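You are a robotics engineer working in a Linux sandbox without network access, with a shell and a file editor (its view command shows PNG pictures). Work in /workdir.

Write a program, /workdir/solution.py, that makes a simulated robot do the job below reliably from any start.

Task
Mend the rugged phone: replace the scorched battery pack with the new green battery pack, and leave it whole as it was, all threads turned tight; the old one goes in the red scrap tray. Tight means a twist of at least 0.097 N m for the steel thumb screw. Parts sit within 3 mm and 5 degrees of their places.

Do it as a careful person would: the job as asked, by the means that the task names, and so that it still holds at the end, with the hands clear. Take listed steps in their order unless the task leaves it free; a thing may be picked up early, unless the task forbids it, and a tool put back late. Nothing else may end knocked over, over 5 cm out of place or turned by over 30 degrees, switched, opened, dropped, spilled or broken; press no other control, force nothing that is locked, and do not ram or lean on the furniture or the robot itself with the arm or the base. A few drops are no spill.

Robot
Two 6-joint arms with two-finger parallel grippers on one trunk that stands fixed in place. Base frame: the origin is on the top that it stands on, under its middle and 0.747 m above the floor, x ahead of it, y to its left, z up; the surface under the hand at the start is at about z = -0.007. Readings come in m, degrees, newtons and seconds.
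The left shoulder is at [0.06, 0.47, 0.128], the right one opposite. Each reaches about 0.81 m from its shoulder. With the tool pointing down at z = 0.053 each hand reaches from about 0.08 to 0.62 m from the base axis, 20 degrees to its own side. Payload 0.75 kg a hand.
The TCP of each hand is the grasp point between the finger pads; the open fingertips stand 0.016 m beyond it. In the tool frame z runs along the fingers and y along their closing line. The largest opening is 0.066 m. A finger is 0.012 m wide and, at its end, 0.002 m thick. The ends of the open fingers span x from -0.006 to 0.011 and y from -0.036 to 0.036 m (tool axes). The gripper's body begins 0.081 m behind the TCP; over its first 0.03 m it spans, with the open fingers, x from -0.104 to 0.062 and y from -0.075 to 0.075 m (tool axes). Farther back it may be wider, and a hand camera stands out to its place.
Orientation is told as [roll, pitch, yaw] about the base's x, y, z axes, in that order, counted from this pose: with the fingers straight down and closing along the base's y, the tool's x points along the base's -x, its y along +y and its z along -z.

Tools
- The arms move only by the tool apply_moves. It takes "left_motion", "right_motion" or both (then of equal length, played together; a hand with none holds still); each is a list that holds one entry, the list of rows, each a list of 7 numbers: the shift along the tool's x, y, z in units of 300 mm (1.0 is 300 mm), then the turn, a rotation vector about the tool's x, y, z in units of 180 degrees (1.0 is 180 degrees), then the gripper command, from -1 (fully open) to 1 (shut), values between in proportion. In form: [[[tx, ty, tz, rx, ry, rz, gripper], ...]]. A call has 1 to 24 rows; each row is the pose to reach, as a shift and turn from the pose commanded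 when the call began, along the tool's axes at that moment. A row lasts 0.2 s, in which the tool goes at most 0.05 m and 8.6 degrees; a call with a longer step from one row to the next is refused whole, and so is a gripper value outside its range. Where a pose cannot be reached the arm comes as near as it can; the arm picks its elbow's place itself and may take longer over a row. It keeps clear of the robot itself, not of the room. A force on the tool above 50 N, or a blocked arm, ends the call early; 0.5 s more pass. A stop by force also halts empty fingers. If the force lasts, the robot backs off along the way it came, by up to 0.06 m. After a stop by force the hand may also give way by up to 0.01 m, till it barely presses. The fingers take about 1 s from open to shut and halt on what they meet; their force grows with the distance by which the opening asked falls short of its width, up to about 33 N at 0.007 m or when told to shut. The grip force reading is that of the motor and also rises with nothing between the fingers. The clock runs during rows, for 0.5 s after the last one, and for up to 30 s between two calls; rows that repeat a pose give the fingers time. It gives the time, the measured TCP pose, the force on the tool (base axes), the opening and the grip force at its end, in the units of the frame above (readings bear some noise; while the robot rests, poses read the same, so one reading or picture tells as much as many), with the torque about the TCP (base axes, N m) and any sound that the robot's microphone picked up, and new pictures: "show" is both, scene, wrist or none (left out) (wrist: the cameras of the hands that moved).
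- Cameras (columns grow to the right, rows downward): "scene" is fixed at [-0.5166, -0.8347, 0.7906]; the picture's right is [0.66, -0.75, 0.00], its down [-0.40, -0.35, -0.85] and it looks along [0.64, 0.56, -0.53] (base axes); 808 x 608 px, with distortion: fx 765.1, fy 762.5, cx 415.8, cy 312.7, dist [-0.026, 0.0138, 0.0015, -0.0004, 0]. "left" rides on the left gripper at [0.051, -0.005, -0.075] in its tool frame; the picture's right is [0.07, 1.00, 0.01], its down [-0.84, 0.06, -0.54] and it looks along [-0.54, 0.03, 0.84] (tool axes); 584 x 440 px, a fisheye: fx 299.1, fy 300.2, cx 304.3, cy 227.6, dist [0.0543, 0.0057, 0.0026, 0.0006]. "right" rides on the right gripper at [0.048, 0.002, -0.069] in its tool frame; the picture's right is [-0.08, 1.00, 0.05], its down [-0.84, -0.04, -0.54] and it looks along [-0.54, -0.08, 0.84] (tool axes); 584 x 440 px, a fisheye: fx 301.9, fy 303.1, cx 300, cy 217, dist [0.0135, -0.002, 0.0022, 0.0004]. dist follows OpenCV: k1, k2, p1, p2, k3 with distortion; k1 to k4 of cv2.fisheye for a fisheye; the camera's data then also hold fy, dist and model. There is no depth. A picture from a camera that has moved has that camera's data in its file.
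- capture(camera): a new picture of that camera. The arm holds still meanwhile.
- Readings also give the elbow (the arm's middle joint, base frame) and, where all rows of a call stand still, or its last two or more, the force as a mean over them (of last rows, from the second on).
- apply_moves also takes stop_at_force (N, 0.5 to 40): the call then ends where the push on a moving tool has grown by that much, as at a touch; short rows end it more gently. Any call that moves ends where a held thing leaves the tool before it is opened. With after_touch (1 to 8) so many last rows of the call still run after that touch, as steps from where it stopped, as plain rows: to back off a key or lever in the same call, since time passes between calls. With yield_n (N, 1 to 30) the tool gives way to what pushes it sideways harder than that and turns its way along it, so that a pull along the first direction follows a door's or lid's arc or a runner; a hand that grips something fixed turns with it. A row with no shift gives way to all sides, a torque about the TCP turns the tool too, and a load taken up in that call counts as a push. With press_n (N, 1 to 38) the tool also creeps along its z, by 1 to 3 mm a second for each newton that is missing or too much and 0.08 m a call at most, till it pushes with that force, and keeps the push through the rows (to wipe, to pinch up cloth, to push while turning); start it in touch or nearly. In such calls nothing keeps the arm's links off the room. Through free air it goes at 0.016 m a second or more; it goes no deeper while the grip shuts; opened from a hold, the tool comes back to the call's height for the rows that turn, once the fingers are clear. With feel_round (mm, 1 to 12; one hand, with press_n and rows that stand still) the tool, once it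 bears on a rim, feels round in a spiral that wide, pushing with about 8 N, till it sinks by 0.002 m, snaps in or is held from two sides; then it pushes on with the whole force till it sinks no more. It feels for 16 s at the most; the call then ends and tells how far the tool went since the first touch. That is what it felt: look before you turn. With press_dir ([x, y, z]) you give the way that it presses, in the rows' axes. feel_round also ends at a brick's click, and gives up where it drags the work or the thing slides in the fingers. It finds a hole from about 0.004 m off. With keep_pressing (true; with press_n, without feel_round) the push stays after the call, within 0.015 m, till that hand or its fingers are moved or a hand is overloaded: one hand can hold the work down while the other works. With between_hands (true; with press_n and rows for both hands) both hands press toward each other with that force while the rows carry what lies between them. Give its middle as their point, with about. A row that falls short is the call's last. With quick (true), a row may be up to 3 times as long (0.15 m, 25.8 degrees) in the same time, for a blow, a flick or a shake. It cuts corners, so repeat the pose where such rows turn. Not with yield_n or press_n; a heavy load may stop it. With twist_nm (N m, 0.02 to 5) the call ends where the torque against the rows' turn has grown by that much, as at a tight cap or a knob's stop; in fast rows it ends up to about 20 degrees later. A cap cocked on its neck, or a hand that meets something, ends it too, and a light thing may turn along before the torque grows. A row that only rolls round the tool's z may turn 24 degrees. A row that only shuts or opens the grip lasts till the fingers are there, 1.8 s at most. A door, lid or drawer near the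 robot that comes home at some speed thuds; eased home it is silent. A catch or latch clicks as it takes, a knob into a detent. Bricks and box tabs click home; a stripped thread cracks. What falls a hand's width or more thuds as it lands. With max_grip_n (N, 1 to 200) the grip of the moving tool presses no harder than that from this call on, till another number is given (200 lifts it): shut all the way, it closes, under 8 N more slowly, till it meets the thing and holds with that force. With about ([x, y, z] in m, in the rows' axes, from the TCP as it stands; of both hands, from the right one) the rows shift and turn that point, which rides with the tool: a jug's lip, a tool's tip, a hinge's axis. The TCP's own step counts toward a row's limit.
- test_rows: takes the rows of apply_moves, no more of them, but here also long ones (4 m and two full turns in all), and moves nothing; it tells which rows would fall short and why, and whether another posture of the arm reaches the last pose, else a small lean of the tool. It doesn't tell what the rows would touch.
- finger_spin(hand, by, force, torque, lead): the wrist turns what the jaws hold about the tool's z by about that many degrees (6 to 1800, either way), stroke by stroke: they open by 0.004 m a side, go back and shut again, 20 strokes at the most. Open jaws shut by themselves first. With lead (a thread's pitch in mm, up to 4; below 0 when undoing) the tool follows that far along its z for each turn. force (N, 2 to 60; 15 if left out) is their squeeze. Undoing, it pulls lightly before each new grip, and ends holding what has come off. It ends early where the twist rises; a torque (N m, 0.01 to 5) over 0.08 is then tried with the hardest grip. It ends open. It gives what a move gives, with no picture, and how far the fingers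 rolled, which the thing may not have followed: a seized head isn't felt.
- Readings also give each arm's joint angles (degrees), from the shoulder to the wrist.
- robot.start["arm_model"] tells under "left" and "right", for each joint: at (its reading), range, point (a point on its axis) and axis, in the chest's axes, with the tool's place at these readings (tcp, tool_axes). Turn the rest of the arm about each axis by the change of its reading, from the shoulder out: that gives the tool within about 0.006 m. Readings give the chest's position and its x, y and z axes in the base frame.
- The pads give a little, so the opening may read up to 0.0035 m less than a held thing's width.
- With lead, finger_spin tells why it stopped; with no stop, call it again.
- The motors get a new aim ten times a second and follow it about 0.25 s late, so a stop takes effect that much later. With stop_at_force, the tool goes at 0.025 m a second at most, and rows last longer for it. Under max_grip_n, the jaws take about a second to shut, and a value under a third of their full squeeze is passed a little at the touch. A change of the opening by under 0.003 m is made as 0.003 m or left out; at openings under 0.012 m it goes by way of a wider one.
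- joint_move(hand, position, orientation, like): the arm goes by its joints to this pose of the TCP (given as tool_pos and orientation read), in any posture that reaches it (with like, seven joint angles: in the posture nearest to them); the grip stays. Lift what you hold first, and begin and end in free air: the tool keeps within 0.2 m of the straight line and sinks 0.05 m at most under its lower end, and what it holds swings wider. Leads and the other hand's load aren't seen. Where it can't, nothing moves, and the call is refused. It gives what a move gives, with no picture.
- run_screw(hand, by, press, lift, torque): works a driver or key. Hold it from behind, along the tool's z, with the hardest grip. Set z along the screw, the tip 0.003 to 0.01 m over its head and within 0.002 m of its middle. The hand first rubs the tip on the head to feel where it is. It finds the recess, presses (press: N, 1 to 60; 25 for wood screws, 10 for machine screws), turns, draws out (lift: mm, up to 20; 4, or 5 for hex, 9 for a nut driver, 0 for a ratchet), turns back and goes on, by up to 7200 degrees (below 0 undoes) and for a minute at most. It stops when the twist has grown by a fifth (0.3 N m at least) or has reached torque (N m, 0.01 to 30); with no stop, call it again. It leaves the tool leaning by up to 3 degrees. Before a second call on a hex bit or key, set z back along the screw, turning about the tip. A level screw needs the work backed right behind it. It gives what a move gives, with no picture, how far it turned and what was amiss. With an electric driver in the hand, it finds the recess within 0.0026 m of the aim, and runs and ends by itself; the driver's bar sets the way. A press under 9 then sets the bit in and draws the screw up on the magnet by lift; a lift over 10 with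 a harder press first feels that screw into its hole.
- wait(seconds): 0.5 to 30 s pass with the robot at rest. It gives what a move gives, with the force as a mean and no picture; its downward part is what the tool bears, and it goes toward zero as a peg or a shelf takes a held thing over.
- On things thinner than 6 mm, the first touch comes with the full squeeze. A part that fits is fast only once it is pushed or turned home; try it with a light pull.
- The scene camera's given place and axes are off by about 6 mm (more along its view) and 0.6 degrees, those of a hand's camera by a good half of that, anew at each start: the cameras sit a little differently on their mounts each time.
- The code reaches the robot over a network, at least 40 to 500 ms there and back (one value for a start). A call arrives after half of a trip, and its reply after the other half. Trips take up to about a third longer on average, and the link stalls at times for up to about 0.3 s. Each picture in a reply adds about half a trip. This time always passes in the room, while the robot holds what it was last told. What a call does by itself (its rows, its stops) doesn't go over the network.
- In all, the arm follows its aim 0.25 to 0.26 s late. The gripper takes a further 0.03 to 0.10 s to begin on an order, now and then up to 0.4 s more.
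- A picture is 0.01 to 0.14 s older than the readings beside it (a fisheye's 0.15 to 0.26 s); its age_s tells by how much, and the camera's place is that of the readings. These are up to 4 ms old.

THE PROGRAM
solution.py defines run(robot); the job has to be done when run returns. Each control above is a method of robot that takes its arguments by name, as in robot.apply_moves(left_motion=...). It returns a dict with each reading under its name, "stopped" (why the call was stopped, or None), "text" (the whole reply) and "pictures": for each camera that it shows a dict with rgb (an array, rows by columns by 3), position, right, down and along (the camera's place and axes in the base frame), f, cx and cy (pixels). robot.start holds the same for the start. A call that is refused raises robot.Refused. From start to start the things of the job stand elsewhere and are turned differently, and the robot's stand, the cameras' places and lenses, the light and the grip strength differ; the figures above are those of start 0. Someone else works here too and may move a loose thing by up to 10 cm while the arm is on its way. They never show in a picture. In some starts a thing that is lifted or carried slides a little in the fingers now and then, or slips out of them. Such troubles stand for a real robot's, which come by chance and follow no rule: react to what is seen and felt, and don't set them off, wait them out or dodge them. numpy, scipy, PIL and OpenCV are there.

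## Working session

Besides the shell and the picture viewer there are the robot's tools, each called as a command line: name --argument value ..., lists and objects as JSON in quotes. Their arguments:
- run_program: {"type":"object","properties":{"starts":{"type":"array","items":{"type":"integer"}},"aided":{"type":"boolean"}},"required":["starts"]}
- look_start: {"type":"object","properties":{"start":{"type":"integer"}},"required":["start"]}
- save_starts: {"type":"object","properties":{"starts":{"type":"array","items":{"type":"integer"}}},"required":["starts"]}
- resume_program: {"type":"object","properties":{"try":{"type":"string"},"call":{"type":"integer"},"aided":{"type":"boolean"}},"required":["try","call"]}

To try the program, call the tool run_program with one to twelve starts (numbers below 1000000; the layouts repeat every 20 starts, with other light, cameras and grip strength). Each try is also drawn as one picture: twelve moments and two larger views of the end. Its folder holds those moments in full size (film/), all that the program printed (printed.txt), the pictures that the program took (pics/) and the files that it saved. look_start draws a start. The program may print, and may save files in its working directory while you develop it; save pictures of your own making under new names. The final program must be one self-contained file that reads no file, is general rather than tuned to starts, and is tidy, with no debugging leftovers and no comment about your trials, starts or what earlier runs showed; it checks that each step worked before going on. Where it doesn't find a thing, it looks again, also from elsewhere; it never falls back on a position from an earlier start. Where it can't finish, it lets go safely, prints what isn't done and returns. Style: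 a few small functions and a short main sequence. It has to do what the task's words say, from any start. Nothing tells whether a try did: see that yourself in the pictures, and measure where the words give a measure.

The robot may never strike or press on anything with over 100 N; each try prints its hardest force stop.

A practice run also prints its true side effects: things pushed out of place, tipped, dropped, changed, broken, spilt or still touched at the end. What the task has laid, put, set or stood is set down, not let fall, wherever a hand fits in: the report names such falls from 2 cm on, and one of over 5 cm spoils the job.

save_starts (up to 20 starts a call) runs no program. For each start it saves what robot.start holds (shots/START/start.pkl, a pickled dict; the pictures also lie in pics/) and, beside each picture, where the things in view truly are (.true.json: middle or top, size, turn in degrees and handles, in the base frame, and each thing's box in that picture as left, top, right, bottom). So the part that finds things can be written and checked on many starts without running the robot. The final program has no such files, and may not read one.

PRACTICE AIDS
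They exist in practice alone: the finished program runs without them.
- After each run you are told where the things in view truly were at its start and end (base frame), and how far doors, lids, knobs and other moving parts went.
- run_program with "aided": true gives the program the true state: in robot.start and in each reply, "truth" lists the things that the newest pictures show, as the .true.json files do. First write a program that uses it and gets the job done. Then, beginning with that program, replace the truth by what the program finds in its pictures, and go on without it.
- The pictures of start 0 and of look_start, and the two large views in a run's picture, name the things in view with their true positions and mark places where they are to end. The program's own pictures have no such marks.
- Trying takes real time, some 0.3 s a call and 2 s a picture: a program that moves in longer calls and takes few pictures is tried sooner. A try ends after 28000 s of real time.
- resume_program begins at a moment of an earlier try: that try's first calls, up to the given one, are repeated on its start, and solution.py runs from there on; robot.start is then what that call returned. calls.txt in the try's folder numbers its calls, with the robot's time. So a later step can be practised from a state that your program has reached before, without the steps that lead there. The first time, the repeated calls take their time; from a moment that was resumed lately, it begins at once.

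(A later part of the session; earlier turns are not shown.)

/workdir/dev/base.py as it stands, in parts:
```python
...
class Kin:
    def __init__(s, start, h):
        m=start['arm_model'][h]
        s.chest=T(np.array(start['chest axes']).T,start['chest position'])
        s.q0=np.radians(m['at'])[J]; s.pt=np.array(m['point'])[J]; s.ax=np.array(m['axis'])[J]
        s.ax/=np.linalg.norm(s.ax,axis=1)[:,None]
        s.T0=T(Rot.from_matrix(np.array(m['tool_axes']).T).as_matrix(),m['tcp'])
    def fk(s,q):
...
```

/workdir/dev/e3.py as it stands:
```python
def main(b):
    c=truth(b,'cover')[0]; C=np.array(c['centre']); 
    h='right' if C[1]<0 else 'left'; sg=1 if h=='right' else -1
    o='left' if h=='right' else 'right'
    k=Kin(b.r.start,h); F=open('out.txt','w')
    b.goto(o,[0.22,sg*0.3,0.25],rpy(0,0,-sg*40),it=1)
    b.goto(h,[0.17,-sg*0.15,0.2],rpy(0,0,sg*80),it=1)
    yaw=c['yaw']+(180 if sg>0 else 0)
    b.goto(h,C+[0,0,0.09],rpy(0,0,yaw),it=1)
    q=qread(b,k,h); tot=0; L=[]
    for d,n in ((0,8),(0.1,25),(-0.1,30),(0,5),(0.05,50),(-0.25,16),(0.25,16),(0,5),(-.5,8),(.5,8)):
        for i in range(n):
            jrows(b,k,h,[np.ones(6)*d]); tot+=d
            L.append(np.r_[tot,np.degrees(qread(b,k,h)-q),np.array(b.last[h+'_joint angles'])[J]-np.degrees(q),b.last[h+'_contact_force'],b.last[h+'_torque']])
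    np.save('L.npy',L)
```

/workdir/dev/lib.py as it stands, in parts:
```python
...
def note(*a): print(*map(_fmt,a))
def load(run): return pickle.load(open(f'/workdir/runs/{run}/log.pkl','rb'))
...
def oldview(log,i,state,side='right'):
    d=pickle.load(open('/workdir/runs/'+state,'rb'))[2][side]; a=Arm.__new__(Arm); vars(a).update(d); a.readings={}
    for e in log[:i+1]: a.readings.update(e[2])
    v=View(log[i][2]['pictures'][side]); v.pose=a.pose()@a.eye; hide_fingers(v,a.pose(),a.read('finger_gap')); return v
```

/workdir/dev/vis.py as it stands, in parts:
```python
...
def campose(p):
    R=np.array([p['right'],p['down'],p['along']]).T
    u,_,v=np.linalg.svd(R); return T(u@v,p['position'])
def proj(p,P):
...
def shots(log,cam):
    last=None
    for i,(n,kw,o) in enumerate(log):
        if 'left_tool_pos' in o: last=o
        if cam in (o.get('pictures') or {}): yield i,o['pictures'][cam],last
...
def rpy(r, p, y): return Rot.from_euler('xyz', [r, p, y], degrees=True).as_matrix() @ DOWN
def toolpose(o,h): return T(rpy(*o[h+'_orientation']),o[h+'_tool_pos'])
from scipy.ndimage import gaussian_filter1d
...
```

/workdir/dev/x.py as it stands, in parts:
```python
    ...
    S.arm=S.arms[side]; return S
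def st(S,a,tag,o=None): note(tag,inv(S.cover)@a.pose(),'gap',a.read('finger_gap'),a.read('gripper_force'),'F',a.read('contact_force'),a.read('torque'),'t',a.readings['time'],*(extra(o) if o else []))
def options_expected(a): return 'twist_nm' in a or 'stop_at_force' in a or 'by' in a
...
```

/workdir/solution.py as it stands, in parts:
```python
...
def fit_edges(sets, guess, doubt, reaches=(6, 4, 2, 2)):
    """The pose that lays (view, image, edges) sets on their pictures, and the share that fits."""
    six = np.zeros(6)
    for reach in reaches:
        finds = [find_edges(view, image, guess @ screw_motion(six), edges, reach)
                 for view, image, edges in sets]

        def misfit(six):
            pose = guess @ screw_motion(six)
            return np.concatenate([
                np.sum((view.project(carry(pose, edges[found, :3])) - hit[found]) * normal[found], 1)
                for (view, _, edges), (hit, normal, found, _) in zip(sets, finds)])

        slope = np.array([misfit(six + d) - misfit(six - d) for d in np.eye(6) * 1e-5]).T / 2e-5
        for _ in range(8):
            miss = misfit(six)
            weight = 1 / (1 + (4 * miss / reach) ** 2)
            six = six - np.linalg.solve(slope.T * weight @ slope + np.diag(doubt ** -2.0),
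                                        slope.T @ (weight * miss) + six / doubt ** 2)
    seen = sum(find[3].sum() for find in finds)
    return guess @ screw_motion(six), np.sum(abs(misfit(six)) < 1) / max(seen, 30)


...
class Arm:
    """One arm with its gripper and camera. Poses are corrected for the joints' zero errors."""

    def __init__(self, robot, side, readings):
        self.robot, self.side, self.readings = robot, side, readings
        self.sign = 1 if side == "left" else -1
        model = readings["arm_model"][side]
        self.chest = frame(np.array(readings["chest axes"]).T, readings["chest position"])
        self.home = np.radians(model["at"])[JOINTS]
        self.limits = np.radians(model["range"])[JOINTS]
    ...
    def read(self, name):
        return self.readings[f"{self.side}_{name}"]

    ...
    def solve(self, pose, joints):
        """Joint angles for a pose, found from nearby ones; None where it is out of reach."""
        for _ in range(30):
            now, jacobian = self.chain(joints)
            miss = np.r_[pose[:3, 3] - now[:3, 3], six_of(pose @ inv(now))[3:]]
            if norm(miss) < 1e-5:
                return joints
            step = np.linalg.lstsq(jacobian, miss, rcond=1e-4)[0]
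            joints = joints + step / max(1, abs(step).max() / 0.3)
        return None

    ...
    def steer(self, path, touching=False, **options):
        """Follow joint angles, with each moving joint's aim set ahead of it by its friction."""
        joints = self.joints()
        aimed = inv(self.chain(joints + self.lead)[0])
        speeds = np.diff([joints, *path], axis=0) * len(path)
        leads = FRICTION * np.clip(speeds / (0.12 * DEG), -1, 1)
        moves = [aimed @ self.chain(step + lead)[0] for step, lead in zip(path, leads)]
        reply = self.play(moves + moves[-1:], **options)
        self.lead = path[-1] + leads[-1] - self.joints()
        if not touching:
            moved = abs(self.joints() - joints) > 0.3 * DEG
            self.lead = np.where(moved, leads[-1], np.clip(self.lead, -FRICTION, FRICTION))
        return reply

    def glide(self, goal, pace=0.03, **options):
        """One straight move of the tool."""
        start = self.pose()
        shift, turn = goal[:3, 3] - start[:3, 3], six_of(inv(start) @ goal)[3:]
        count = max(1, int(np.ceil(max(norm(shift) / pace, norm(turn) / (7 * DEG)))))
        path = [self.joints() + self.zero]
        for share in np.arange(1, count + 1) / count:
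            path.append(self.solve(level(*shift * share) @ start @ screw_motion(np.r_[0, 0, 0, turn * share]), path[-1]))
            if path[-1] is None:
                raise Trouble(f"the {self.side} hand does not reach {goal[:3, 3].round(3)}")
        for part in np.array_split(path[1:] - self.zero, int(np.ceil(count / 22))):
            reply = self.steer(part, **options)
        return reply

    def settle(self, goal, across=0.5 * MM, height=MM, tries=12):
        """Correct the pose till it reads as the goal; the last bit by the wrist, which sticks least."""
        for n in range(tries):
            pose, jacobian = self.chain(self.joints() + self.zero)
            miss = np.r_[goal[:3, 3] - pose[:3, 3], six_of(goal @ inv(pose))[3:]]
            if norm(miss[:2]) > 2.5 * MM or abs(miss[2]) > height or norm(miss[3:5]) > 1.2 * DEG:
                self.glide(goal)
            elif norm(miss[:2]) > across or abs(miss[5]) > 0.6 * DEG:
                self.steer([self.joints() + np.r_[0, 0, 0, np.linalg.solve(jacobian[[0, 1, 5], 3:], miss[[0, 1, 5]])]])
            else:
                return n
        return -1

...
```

View /workdir/pics/m.png

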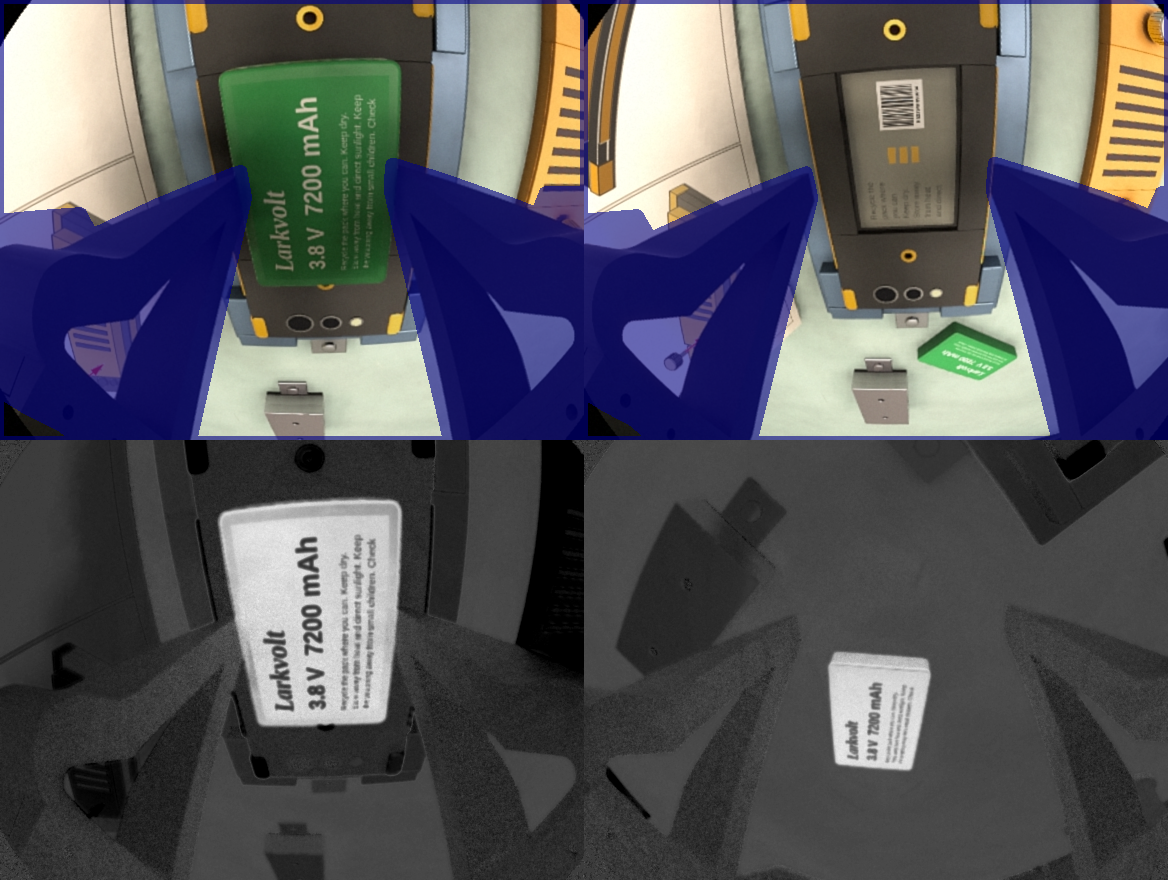

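```bash
cd /workdir && mkdir -p old && cp -r src old/src1 && rm src/* && cat > src/10_geometry.py <<'E'
"""Replace the battery pack of the rugged phone.

Poses are 4x4 matrices in the base frame, z up. A part's origin is the middle of its top face, x
along its length. The phone's origin is the middle of its bay, level with its back, x toward the
lenses. A hand's origin lies between its fingertips, x the way its camera looks.
"""
import cv2
import numpy as np
from scipy.ndimage import gaussian_filter1d, map_coordinates
from scipy.optimize import least_squares
from scipy.spatial.transform import Rotation

MM = 0.001
DEG = np.pi / 180
inv = np.linalg.inv
norm = np.linalg.norm


class Trouble(Exception):
    """A step that could not be done."""


# ---------------------------------------------------------------- poses

def frame(rotation=np.eye(3), position=(0, 0, 0)):
    pose = np.eye(4)
    pose[:3, :3], pose[:3, 3] = rotation, position
    return pose


def motion(six):
    """The pose for a shift and a rotation vector."""
    return frame(Rotation.from_rotvec(six[3:]).as_matrix(), six[:3])


def six_of(pose):
    return np.r_[pose[:3, 3], Rotation.from_matrix(pose[:3, :3]).as_rotvec()]


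def level(x=0.0, y=0.0, z=0.0, yaw=0.0):
    cos, sin = np.cos(yaw), np.sin(yaw)
    return frame([[cos, -sin, 0], [sin, cos, 0], [0, 0, 1]], (x, y, z))


def above(pose, height):
    return level(z=height) @ pose


def yaw_of(pose):
    return np.arctan2(-pose[0, 1], pose[1, 1])


def tilt_of(pose):
    return np.arccos(min(pose[2, 2], 1))


def flat(pose):
    return level(*pose[:3, 3], yaw_of(pose))


def wrap(angle):
    return (angle + np.pi) % (2 * np.pi) - np.pi


def carry(pose, points):
    return np.asarray(points) @ pose[:3, :3].T + pose[:3, 3]


def spread(shift, turn):
    """Six margins from millimetres and degrees."""
    return np.r_[np.broadcast_to(shift, 3) * MM, np.broadcast_to(turn, 3) * DEG]


def within(pose, other, margins):
    return bool(np.all(abs(six_of(inv(other) @ pose)) <= margins))


def grid(x0, x1, y0, y1, step):
    x, y = np.mgrid[x0:x1:step, y0:y1:step]
    return np.stack([x, y, 0 * x], -1)


def patch(radius, step, yaw):
    """A square grid round the origin, as distances along and across the direction yaw."""
    half = np.ceil(radius / step) * step
    points = grid(-half, half + step / 2, -half, half + step / 2, step)
    return abs(carry(level(yaw=-yaw), points)[..., :2])


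E
cat > src/20_view.py <<'E'
# ---------------------------------------------------------------- pictures

class View:
    """A fisheye picture, the pose of its camera and the pixels that nothing near hides."""

    def __init__(self, picture, pose):
        self.lens, self.pose = picture, pose
        self.rgb = picture["rgb"].astype(np.float32)
        self.clear = np.zeros(self.rgb.shape[:2], np.uint8)
        self.clear[4:-4, 4:-4] = 1

    def project(self, points):
        x, y, z = np.moveaxis(carry(inv(self.pose), points), -1, 0)
        lens, radius = self.lens, np.hypot(x, y) + 1e-12
        angle = np.arctan2(radius, z)
        gain = angle * np.polyval([*lens["dist"][3::-1], 1], np.minimum(angle, 1.3) ** 2) / radius
        return np.stack([lens["f"] * gain * x + lens["cx"], lens["fy"] * gain * y + lens["cy"]], -1)

    def at(self, image, points):
        """An image's values at points in space, and whether these are in sight."""
        pixels = self.project(points)
        return sample(image, pixels), sample(self.clear, pixels, 0) > 0

    def hide(self, corners):
        """Mask what lies behind the convex body with these corners."""
        share = np.linspace(0, 1, 9)[:, None, None, None]
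        points = (share * corners[:, None] + (1 - share) * corners).reshape(-1, 3)
        outline = cv2.convexHull(self.project(points).astype(np.int32))
        cv2.fillConvexPoly(self.clear, outline, 0)
        cv2.polylines(self.clear, [outline], True, 0, 8)


def sample(image, pixels, order=1):
    return map_coordinates(image, [pixels[..., 1], pixels[..., 0]], order=order, mode="nearest")


def brightness(rgb):
    return rgb.mean(-1)


def darkness(rgb):
    return -rgb.max(-1)


def warmth(rgb):
    return rgb[..., 0] - rgb[..., 2]


def greenness(rgb):
    return 150 * np.log((rgb[..., 1] + 25) / (rgb[..., ::2].max(-1) + 25))


def colour_map(rgb, colour):
    """How much each pixel is of the named colour, from 0 to 1."""
    rgb = cv2.GaussianBlur(rgb, (0, 0), 0.8) + 8
    red, blue = np.log(rgb[..., 0] / rgb[..., 1]), np.log(rgb[..., 2] / rgb[..., 1])
    shade = rgb.max(-1) / np.percentile(rgb.max(-1), 85)
    margins = {"yellow": (-blue - 0.25, 2 * red + 0.3, -blue - 1.3 * red),
               "green": (-red - 0.2, -blue - 0.05),
               "red": (red + 0.25 * blue - 0.17,),
               "brown": (red - blue - 0.15, 2 * red + 0.1, 0.35 - red - 0.25 * blue, 0.8 - shade)}
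    return np.clip(np.min(margins[colour], 0) / 0.2, 0, 1)


def edge(start, end, lower, step=2 * MM, trim=MM):
    """Rows of point, tangent and the way to where the image is lower, along a straight edge."""
    start, end = np.array(start, float), np.array(end, float)
    length = norm(end - start)
    tangent = (end - start) / length
    count = max(2, int((length - 2 * trim) / step) + 1)
    points = start + np.linspace(trim, length - trim, count)[:, None] * tangent
    return np.c_[points, np.tile([*tangent, *lower], (count, 1))]


def rectangle(x0, x1, y0, y1, z, sign=1):
    """The edges of a rectangle in which the image is higher (sign 1) or lower (-1) than around."""
    return np.vstack([edge((x0, y0, z), (x1, y0, z), (0, -sign, 0)),
                      edge((x0, y1, z), (x1, y1, z), (0, sign, 0)),
                      edge((x0, y0, z), (x0, y1, z), (-sign, 0, 0)),
                      edge((x1, y0, z), (x1, y1, z), (sign, 0, 0))])


def circle(x, radius):
    angle = np.arange(0, 360, 15) * DEG
    outward = np.c_[np.cos(angle), np.sin(angle), 0 * angle]
    return np.c_[radius * outward + [x, 0, 0], np.cross([0, 0, 1], outward), outward]


def find_edges(view, image, pose, edges, reach):
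    """The steepest fall of the image across each edge point: pixels, normals, found, in sight."""
    at = view.project(carry(pose, edges[:, :3]))
    along = view.project(carry(pose, edges[:, :3] + 1e-4 * edges[:, 3:6])) - at
    lower = view.project(carry(pose, edges[:, :3] + 1e-4 * edges[:, 6:])) - at
    normal = along[:, ::-1] * [-1, 1] / norm(along, axis=1)[:, None]
    normal *= np.sign(np.sum(normal * lower, 1))[:, None]
    steps = np.arange(-reach - 2, reach + 2.01, 0.5)
    pixels = at[:, None] + steps[:, None] * normal[:, None]
    fall = -2 * gaussian_filter1d(sample(image, pixels), 1.6, axis=1, order=1)
    row = np.arange(len(edges))
    peak = np.argmax((fall * np.exp(-0.5 * (steps / reach) ** 2))[:, 4:-4], 1) + 4
    peak += np.argmax([fall[row, peak + d] for d in range(-2, 3)], 0) - 2
    before, top, after = (fall[row, peak + d] for d in (-1, 0, 1))
    nudge = 0.25 * np.clip((before - after) / (before - 2 * top + after - 1e-9), -2, 2)
    hit = at + (steps[peak] + nudge)[:, None] * normal
    seen = sample(view.clear, at, 0) > 0
    found = seen & (top > 3) & (top >= np.maximum(before, after)) & (sample(view.clear, hit, 0) > 0)
    return hit, normal, found, seen


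def fit_edges(sets, guess, doubt, reaches=(10, 6, 4, 2, 2)):
    """The pose that lays (view, image, edges) sets on their pictures, and the share that fits."""
    six = np.zeros(6)
    for reach in reaches:
        finds = [find_edges(view, image, guess @ motion(six), edges, reach)
                 for view, image, edges in sets]

        def misfit(six):
            pose = guess @ motion(six)
            return np.concatenate([
                np.sum((view.project(carry(pose, edges[:, :3])) - hit) * normal, 1)[found]
                for (view, _, edges), (hit, normal, found, _) in zip(sets, finds)])

        slope = np.array([misfit(six + d) - misfit(six - d) for d in np.eye(6) * 1e-5]).T / 2e-5
        for _ in range(8):
            miss = misfit(six)
            weight = 1 / (1 + (4 * miss / reach) ** 2)
            six = six - np.linalg.solve(slope.T * weight @ slope + np.diag(doubt ** -2.0),
                                        slope.T @ (weight * miss) + six / doubt ** 2)
    seen = sum(find[3].sum() for find in finds)
    return guess @ motion(six), np.sum(abs(misfit(six)) < 1) / max(seen, 30)


def learn_edges(view, image, pose, points):
    """The edges that an image shows on a grid of points, to know that place again."""
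    plan, seen = view.at(cv2.GaussianBlur(image, (0, 0), 1.2), carry(pose, points))
    slope_x, slope_y = np.gradient(plan)
    ridges = cv2.Canny(np.int16(slope_y * 100), np.int16(slope_x * 100), 200, 300, L2gradient=True)
    keep = (ridges > 0) & (cv2.erode(np.uint8(seen), np.ones((7, 7))) > 0)
    lower = -np.stack([slope_x, slope_y, 0 * plan], -1)[keep]
    lower /= norm(lower, axis=1)[:, None]
    return np.c_[points[keep], np.cross([0, 0, 1], lower), lower][::3]


def bare_table(view, points):
    """Which points of the table show as light and free of any outline."""
    tone = cv2.GaussianBlur(np.log(view.rgb + 25), (0, 0), 1.5)
    slope = np.hypot(*np.gradient(tone, axis=(0, 1))).max(-1)
    light = brightness(view.rgb)
    busy = (slope > 0.04) | (light < 0.4 * np.percentile(light, 75))
    busy, seen = view.at(cv2.dilate(np.float32(busy), None), points)
    return seen & (busy == 0)


E
cat > src/25_parts.py <<'E'
# ---------------------------------------------------------------- parts

WORK_AREA = (-0.02, 0.5, -0.58, 0.45)
SCREW_X = 0.053
PHONE_EDGES = np.vstack(
    [circle(end * SCREW_X, 0.0042) for end in (1, -1)]
    + [rectangle(x0, x1, y - 0.0036, y + 0.0036, -0.0005)
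       for x0, x1 in ((-0.0718, -0.0536), (0.0779, 0.0951)) for y in (0.0362, -0.0362)]
    + [edge((-0.035, side * 0.0406, -0.0024), (0.058, side * 0.0406, -0.0024), (0, side, 0), 4 * MM)
       for side in (1, -1)])


class Part:
    """A box-shaped thing: its look, where it was last seen and how it is held and fitted.

    Lengths are given in mm: bite is how far the fingertips reach below its top, proud how far it
    stands above the phone's back when fitted, entry how far above that it first meets its seat.
    """

    def __init__(self, name, size, colour, contrast=None, rounding=0, stripes=(),
                 bite=0, proud=0, entry=0):
        self.name, self.nominal, self.colour, self.contrast = name, np.array(size) * MM, colour, contrast
        self.rounding, self.stripes = rounding * MM, np.array(stripes) * MM
        self.bite, self.proud, self.entry = bite * MM, proud * MM, entry * MM
        self.scale, self.pose = 1.0, None

    @property
    def size(self):
        return self.nominal * self.scale

    def corners(self, pose):
        signs = [(x, y, z) for x in (-0.5, 0.5) for y in (-0.5, 0.5) for z in (0, -1)]
        return carry(pose, signs * self.size)

    def seat(self, phone):
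        return phone @ level(z=self.proud * self.scale)

    def grasp(self, pose, turn):
        return pose @ level(z=-self.bite, yaw=turn)

    def edges(self, view, pose):
        """The part's outline from this view, and its stripes."""
        eye = carry(inv(pose), view.pose[:3, 3]) / self.scale
        edges = [rectangle(x - 0.00195, x + 0.00195, -0.022, 0.022, 0, -1) for x in self.stripes]
        for outward in np.array([(1, 0, 0), (-1, 0, 0), (0, 1, 0), (0, -1, 0)]):
            half, along = abs(outward) @ self.nominal / 2, np.cross([0, 0, 1], outward)
            side_shows = eye @ outward > half
            depth = self.nominal[2] - self.rounding if side_shows else self.rounding
            middle = outward * (half - self.rounding) - [0, 0, depth]
            normal = np.cross(middle - eye, along)
            middle = middle + self.rounding * normal / norm(normal)
            reach = along * (self.nominal / 2 - self.rounding)
            if not (side_shows and len(self.stripes)):
                edges.append(edge(middle - reach, middle + reach, outward))
        return scaled(np.vstack(edges), self.scale)

    def measure(self, view, guess, doubt):
        """The part's exact pose near a guess, and the share of its edges that are there."""
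        image = self.contrast(view.rgb)
        return fit_edges([(view, image, self.edges(view, guess))], guess, doubt)

    def template(self, yaw, step):
        offsets = patch(norm(self.size[:2] / 2 + 0.01), step, yaw)
        outside = np.max(offsets - self.size[:2] / 2, -1)
        face = np.clip(0.5 - outside / (2 * step), 0, 1)
        for x in self.stripes * self.scale:
            face[np.all(abs(offsets - [x, 0]) < [0.002, 0.022], -1)] = 0
        rest = (outside < 0.01) - face
        return np.float32(face / face.sum() - rest / rest.sum())

    def spot(self, view, area, height, yaws, step=1.5 * MM):
        """The level pose at which the part's colour and shape match best, and how well (to 1)."""
        points = grid(*area, step) + [0, 0, height]
        colour, seen = view.at(colour_map(view.rgb, self.colour), points)
        plan = np.float32((colour - 0.5) * seen)
        scores = np.array([cv2.filter2D(plan, -1, self.template(yaw, step), borderType=cv2.BORDER_CONSTANT)
                           for yaw in yaws])
        best, row, column = np.unravel_index(scores.argmax(), scores.shape)
        return level(*points[row, column], yaws[best]), scores.max()


def scaled(edges, scale):
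    return np.c_[edges[:, :3] * scale, edges[:, 3:]]


def around(pose, radius):
    x, y = pose[:2, 3]
    return x - radius, x + radius, y - radius, y + radius


def label_forward(view, pose, scale):
    """A pack's pose turned so that x points to the end where its label's lines begin."""
    lines = grid(0.004, 0.030, -0.017, -0.006, 0.5 * MM) * scale

    def ink(pose):
        begun, blank = (view.at(view.rgb[..., 0], carry(pose, lines * [end, 1, 1]))[0] for end in (1, -1))
        return abs(np.diff(begun)).mean() - abs(np.diff(blank)).mean()

    note("ink", ink(pose), ink(pose @ level(yaw=np.pi)))
    return max(pose, pose @ level(yaw=np.pi), key=ink)


E
cat > src/30_arm.py <<'E'
# ---------------------------------------------------------------- arms

JOINTS = [0, 1, 3, 4, 5, 6]
FRICTION = np.array([0.22, 0.6, 0.45, 0.1, 0.1, 0.22]) * DEG  # how far a joint trails its aim
HAND = frame(np.diag([-1.0, 1.0, -1.0]), (0, 0, 0.0163))  # the hand's frame in the tool's
WIDE = 0.066
REACH = 0.575
FINGER_HULLS = MM * np.array([
    [(0.5, 0, 0), (-10, 0, 0), (-10, 2.4, 1), (0.5, 2.4, 1),
     (29, 8, 78), (29, 36, 78), (-24, 7, 74), (-24, 35, 74)],
    [(x, y, z) for x in (-10, -31) for y in (6, 45) for z in (58, 80)]])


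def finger_edges(gap):
    """The outline of both fingers in the hand's frame, as its camera sees it."""
    one = np.vstack([edge((0.46, 0.1, 0.03), (22.72, 6.28, 61.3), (-1, 1, 0), 2, 2.5),
                     edge((0.46, 0.1, 0.03), (-9.8, 0.16, 0.05), (0, 1, 1), 0.7, 1.8),
                     edge((-9.85, 2.36, 2.3), (-16.89, 18.65, 38.3), (1, -1, 0), 2, 1)])
    one[:, :3] = one[:, :3] * MM + [0, gap / 2, 0]
    return np.vstack([one, one * ([1, -1, 1] * 3)])


class Arm:
    """One arm with its gripper and camera. Poses are corrected for the joints' zero errors."""

    def __init__(self, robot, side, readings):
        self.robot, self.side, self.readings = robot, side, readings
        self.sign = 1 if side == "left" else -1
        model, camera = readings["arm_model"][side], readings["pictures"][side]
        self.chest = frame(np.array(readings["chest axes"]).T, readings["chest position"])
        self.home = np.radians(model["at"])[JOINTS]
        self.points = np.array(model["point"])[JOINTS]
        self.shoulder = carry(self.chest, self.points[0])[:2]
        axes = np.array(model["axis"])[JOINTS]
        self.axes = axes / norm(axes, axis=1)[:, None]
        self.hand = motion(six_of(frame(np.array(model["tool_axes"]).T, model["tcp"]))) @ HAND
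        camera_axes = np.array([camera["right"], camera["down"], camera["along"]]).T
        self.eye = inv(self.read_pose()) @ motion(six_of(frame(camera_axes, camera["position"])))
        self.zero, self.lead = np.zeros(6), np.zeros(6)
        self.opening = WIDE
        self.rest = level(0.25, 0.36 * self.sign, 0.19, -90 * DEG * self.sign)
        self.load = self.hold = None  # the part in the fingers, and its pose in the hand's frame

    def read(self, name):
        return self.readings[f"{self.side}_{name}"]

    def read_pose(self):
        turn = Rotation.from_euler("xyz", self.read("orientation"), degrees=True).as_matrix()
        return frame(turn, self.read("tool_pos")) @ frame(HAND[:3, :3]) @ HAND

    def chain(self, joints):
        """The hand's pose and Jacobian at these joint angles."""
        pose, axes, points = self.chest, [], []
        turns = Rotation.from_rotvec(self.axes * (joints - self.home)[:, None]).as_matrix()
        for turn, axis, point in zip(turns, self.axes, self.points):
            axes.append(pose[:3, :3] @ axis)
            points.append(carry(pose, point))
            pose = pose @ frame(turn, point - turn @ point)
        pose = pose @ self.hand
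        return pose, np.c_[np.cross(axes, pose[:3, 3] - points), axes].T

    def solve(self, pose, joints):
        """Joint angles for a pose, found from nearby ones; None where it is out of reach."""
        for _ in range(30):
            now, jacobian = self.chain(joints)
            miss = np.r_[pose[:3, 3] - now[:3, 3], six_of(pose @ inv(now))[3:]]
            if norm(miss) < 1e-5:
                return joints
            step = np.linalg.lstsq(jacobian, miss, rcond=1e-4)[0]
            joints = joints + step / max(1, abs(step).max() / 0.3)
        return None

    def joints(self):
        read = np.radians(self.read("joint angles"))[JOINTS]
        finer = self.solve(self.read_pose(), read)
        return read if finer is None else finer

    def pose(self):
        return self.chain(self.joints() + self.zero)[0]

    def distance(self, pose):
        return norm(pose[:2, 3] - self.shoulder)

    def bearing(self, pose):
        return np.arctan2(*(pose[:2, 3] - self.shoulder)[::-1])

    def swivel(self, pose):
        """How far the hand is turned from the line of the arm."""
        return wrap(yaw_of(pose) - self.bearing(pose))

    def drawn_in(self, pose):
        """The pose, moved toward the shoulder as far as is needed to reach it."""
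        reach = np.sqrt((REACH + 0.02) ** 2 - (pose[2, 3] + 0.09) ** 2)
        share = min(0, reach / self.distance(pose) - 1)
        return level(*(pose[:2, 3] - self.shoulder) * share) @ pose

    def play(self, moves, **options):
        """Play moves of the hand from its commanded pose; any stop but by twist is trouble."""
        grip = float(np.clip(1 - 2 * self.opening / WIDE, -1, 1))
        units = [0.3] * 3 + [np.pi] * 3
        rows = [(six_of(HAND @ move @ inv(HAND)) / units).tolist() + [grip] for move in moves]
        reply = self.robot.apply_moves(**{self.side + "_motion": [rows]}, **options)
        self.readings.update(reply)
        if reply["stopped"]:
            self.lead = np.zeros(6)
            if "torque grew" not in reply["stopped"]:
                raise Trouble(reply["stopped"])
        return bool(reply["stopped"])

    def steer(self, path, touching=False):
        """Follow joint angles, with each moving joint's aim set ahead of it by its friction."""
        joints = self.joints()
        aimed = inv(self.chain(joints + self.lead)[0])
        speeds = np.diff([joints, *path], axis=0) * len(path)
        leads = FRICTION * np.clip(speeds / (0.12 * DEG), -1, 1)
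        moves = [aimed @ self.chain(step + lead)[0] for step, lead in zip(path, leads)]
        self.play(moves + moves[-1:])
        self.lead = path[-1] + leads[-1] - self.joints()
        if not touching:
            moved = abs(self.joints() - joints) > 0.3 * DEG
            self.lead = np.where(moved, leads[-1], np.clip(self.lead, -FRICTION, FRICTION))

    def glide(self, goal, pace=0.03, touching=False):
        """One straight move of the hand, turning the way that the wrist allows."""
        start = self.pose()
        shift = goal[:3, 3] - start[:3, 3]
        turn = self.swivel(goal) + self.bearing(goal) - self.swivel(start) - self.bearing(start)
        lean = six_of(inv(level(yaw=turn) @ start) @ goal) * [0, 0, 0, 1, 1, 1]
        count = int(max(norm(shift) / pace, (abs(turn) + 2 * norm(lean)) / (6 * DEG))) + 1
        path = [self.joints() + self.zero]
        for share in np.arange(1, count + 1) / count:
            place = level(*start[:3, 3] + shift * share, turn * share)
            path.append(self.solve(place @ frame(start[:3, :3]) @ motion(lean * share), path[-1]))
            if path[-1] is None:
                raise Trouble(f"the {self.side} hand does not reach {goal[:3, 3].round(3)}")
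        for piece in np.array_split(path[1:] - self.zero, count // 22 + 1):
            self.steer(piece, touching)

    def travel(self, goal, height):
        """Go to a pose, crossing over no lower than the given height."""
        here = self.pose()
        if norm((goal - here)[:2, 3]) > 0.01 or abs(self.swivel(goal) - self.swivel(here)) > 10 * DEG:
            if here[2, 3] < height - 4 * MM:
                self.glide(above(here, height - here[2, 3]), pace=0.008)
            if goal[2, 3] < height - 4 * MM:
                self.glide(above(goal, height - goal[2, 3]), pace=0.02)
        self.glide(goal, pace=0.01 if goal[2, 3] < height else 0.025)

    def settle(self, goal, across=0.5 * MM, tries=8):
        """Correct the pose till it reads as the goal; the last bit by the wrist, which sticks least."""
        for _ in range(tries):
            pose, jacobian = self.chain(self.joints() + self.zero)
            miss = np.r_[goal[:3, 3] - pose[:3, 3], six_of(goal @ inv(pose))[3:]]
            if norm(miss[:2]) > 2.5 * MM or abs(miss[2]) > 1.2 * MM or norm(miss[3:5]) > 1.2 * DEG:
                self.glide(goal, pace=0.008)
            elif norm(miss[:2]) > across or abs(miss[5]) > 0.6 * DEG * across / (0.5 * MM):
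                wrist = np.linalg.solve(jacobian[[0, 1, 5], 3:], miss[[0, 1, 5]])
                self.steer([self.joints() + np.r_[0, 0, 0, wrist]])
            else:
                return

    def lower(self, goal, extra=0.0):
        """Go down in short steps to extra below the goal, or till something bears; the height left."""
        while True:
            height = self.pose()[2, 3] - goal[2, 3]
            last = height + extra < 5 * MM
            self.glide(above(goal, -extra if last else height - 4 * MM), pace=2 * MM, touching=True)
            left = self.pose()[2, 3] - goal[2, 3]
            note("  lower", inv(goal) @ self.pose(), self.read("contact_force"))
            if last or left > height - 1.2 * MM:
                return left

    def roll(self, angle, pace=22 * DEG, **options):
        """Turn the hand about its own axis, anticlockwise from above; True if the twist stopped it."""
        count = int(abs(angle) / pace) + 1
        return self.play([level(yaw=angle * min(1, n / count)) for n in range(1, count + 2)], **options)

    def jaws(self, opening):
        self.opening = min(opening, WIDE)
        self.play([np.eye(4)] * 2)
        return self.read("finger_gap")

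    def picture(self):
        return self.robot.capture(camera=self.side)["pictures"][self.side]

    def look(self):
        hand = self.pose()
        view = View(self.picture(), hand @ self.eye)
        for hull in FINGER_HULLS + [0, self.read("finger_gap") / 2, 0]:
            for side in (1, -1):
                view.hide(carry(hand, hull * [1, side, 1]))
        keep(view)
        return view

    def find_own_fingers(self):
        """Correct the camera's place on the hand by where it sees the fingers; True if it did."""
        sets = []
        for opening in (0.03, WIDE):
            gap = self.jaws(opening)
            view = View(self.picture(), self.eye)
            sets.append((view, np.minimum(view.rgb.max(2), 150), finger_edges(gap)))
        shifts = np.mgrid[-8:8.1, -8:8.1, -18:18.1:2].reshape(3, -1).T * MM @ self.eye[:3, :3].T
        contrast = 0
        for view, image, edges in sets:
            image = cv2.GaussianBlur(np.minimum(image, 110), (0, 0), 1.5)
            for side in (1, -1):
                points = shifts[:, None] + edges[::2, :3] - side * MM * edges[::2, 6:]
                contrast = contrast + side * sample(image, view.project(points), 0).sum(1)
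        hand, share = fit_edges(sets, level(*shifts[np.argmax(contrast)]), spread(5, 0.15), (6, 4, 2, 2))
        note("fingers", self.side, hand, share)
        if share > 0.7:
            self.eye = inv(hand) @ self.eye
        return share > 0.7


E
python3 - <<'E'
import pickle,numpy as np,glob
for f in sorted(glob.glob('/workdir/src/*.py')): exec(open(f).read())
st=pickle.load(open('/workdir/shots/0/start.pkl','rb'))
a=Arm(None,'right',dict(st)); print(a.shoulder,a.pose().round(3),st['arm_model']['right']['range'])
for z in (0,.02,.05,.07,.1,.15,.2):
    q=a.joints(); 
    for r in np.arange(.3,.7,.002):
        n=a.solve(level(.06+r,-.47,z),q)
        if n is None: break
        q=n
    print(z,r, np.sqrt((REACH + 0.02) ** 2 - (z + 0.09) ** 2))
for z in (0,.07,.19):
  q=a.joints()
  for r in (.3,.25,.2,.17,.14,.11):
    q=a.solve(level(.06+r,-.47,z),q); print(z,r,(q/DEG).round())
E
```

```text
[ 0.060341 -0.470082] [[ 1.    -0.002  0.019  0.339]
 [ 0.002  1.     0.002 -0.435]
 [-0.019 -0.002  1.     0.238]
 [ 0.     0.     0.     1.   ]] [[-175.0, 175.0], [-104.0, 70.0], [0.0, 0.0], [2.0, 178.0], [-175.0, 175.0], [-105.0, 126.0], [-175.0, 175.0]]
0 0.6000000000000003 0.5881538914263851
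0.02 0.5980000000000003 0.5847435335255962
0.05 0.5920000000000003 0.5782949074650406
0.07 0.5860000000000003 0.5730837635110595
0.1 0.5780000000000003 0.563848383876375
0.15 0.5580000000000003 0.5444492630172255
0.2 0.5340000000000003 0.5195430684745972
0 0.3 [ -0.   4. 129.   0.  47.  -0.]
0 0.25 [ -0.  -4. 139.   0.  44.  -0.]
0 0.2 [ -0. -12. 149.   0.  44.  -0.]
0 0.17 [  0. -19. 154.   0.  44.  -0.]
0 0.14 [  0. -26. 160.   0.  46.  -0.]
0 0.11 [  0. -34. 164.   0.  50.  -0.]
0.07 0.3 [ -0.  -4. 123.   0.  61.  -0.]
0.07 0.25 [ -0. -13. 133.   0.  61.  -0.]
0.07 0.2 [ -0. -24. 142.   0.  62.  -0.]
0.07 0.17 [  0. -30. 146.   0.  64.  -0.]
0.07 0.14 [  0. -38. 150.   0.  67.  -0.]
0.07 0.11 [  0. -46. 154.   0.  72.  -0.]
0.19 0.3 [ -0. -11. 106.   0.  85.  -0.]
0.19 0.25 [ -0. -21. 115.   0.  85.  -0.]
0.19 0.2 [ -0. -30. 122.   0.  88.  -0.]
0.19 0.17 [  0. -36. 126.   0.  90.  -0.]
0.19 0.14 [  0. -43. 129.   0.  93.  -0.]
0.19 0.11 [  0. -49. 132.   0.  97.  -0.]
```

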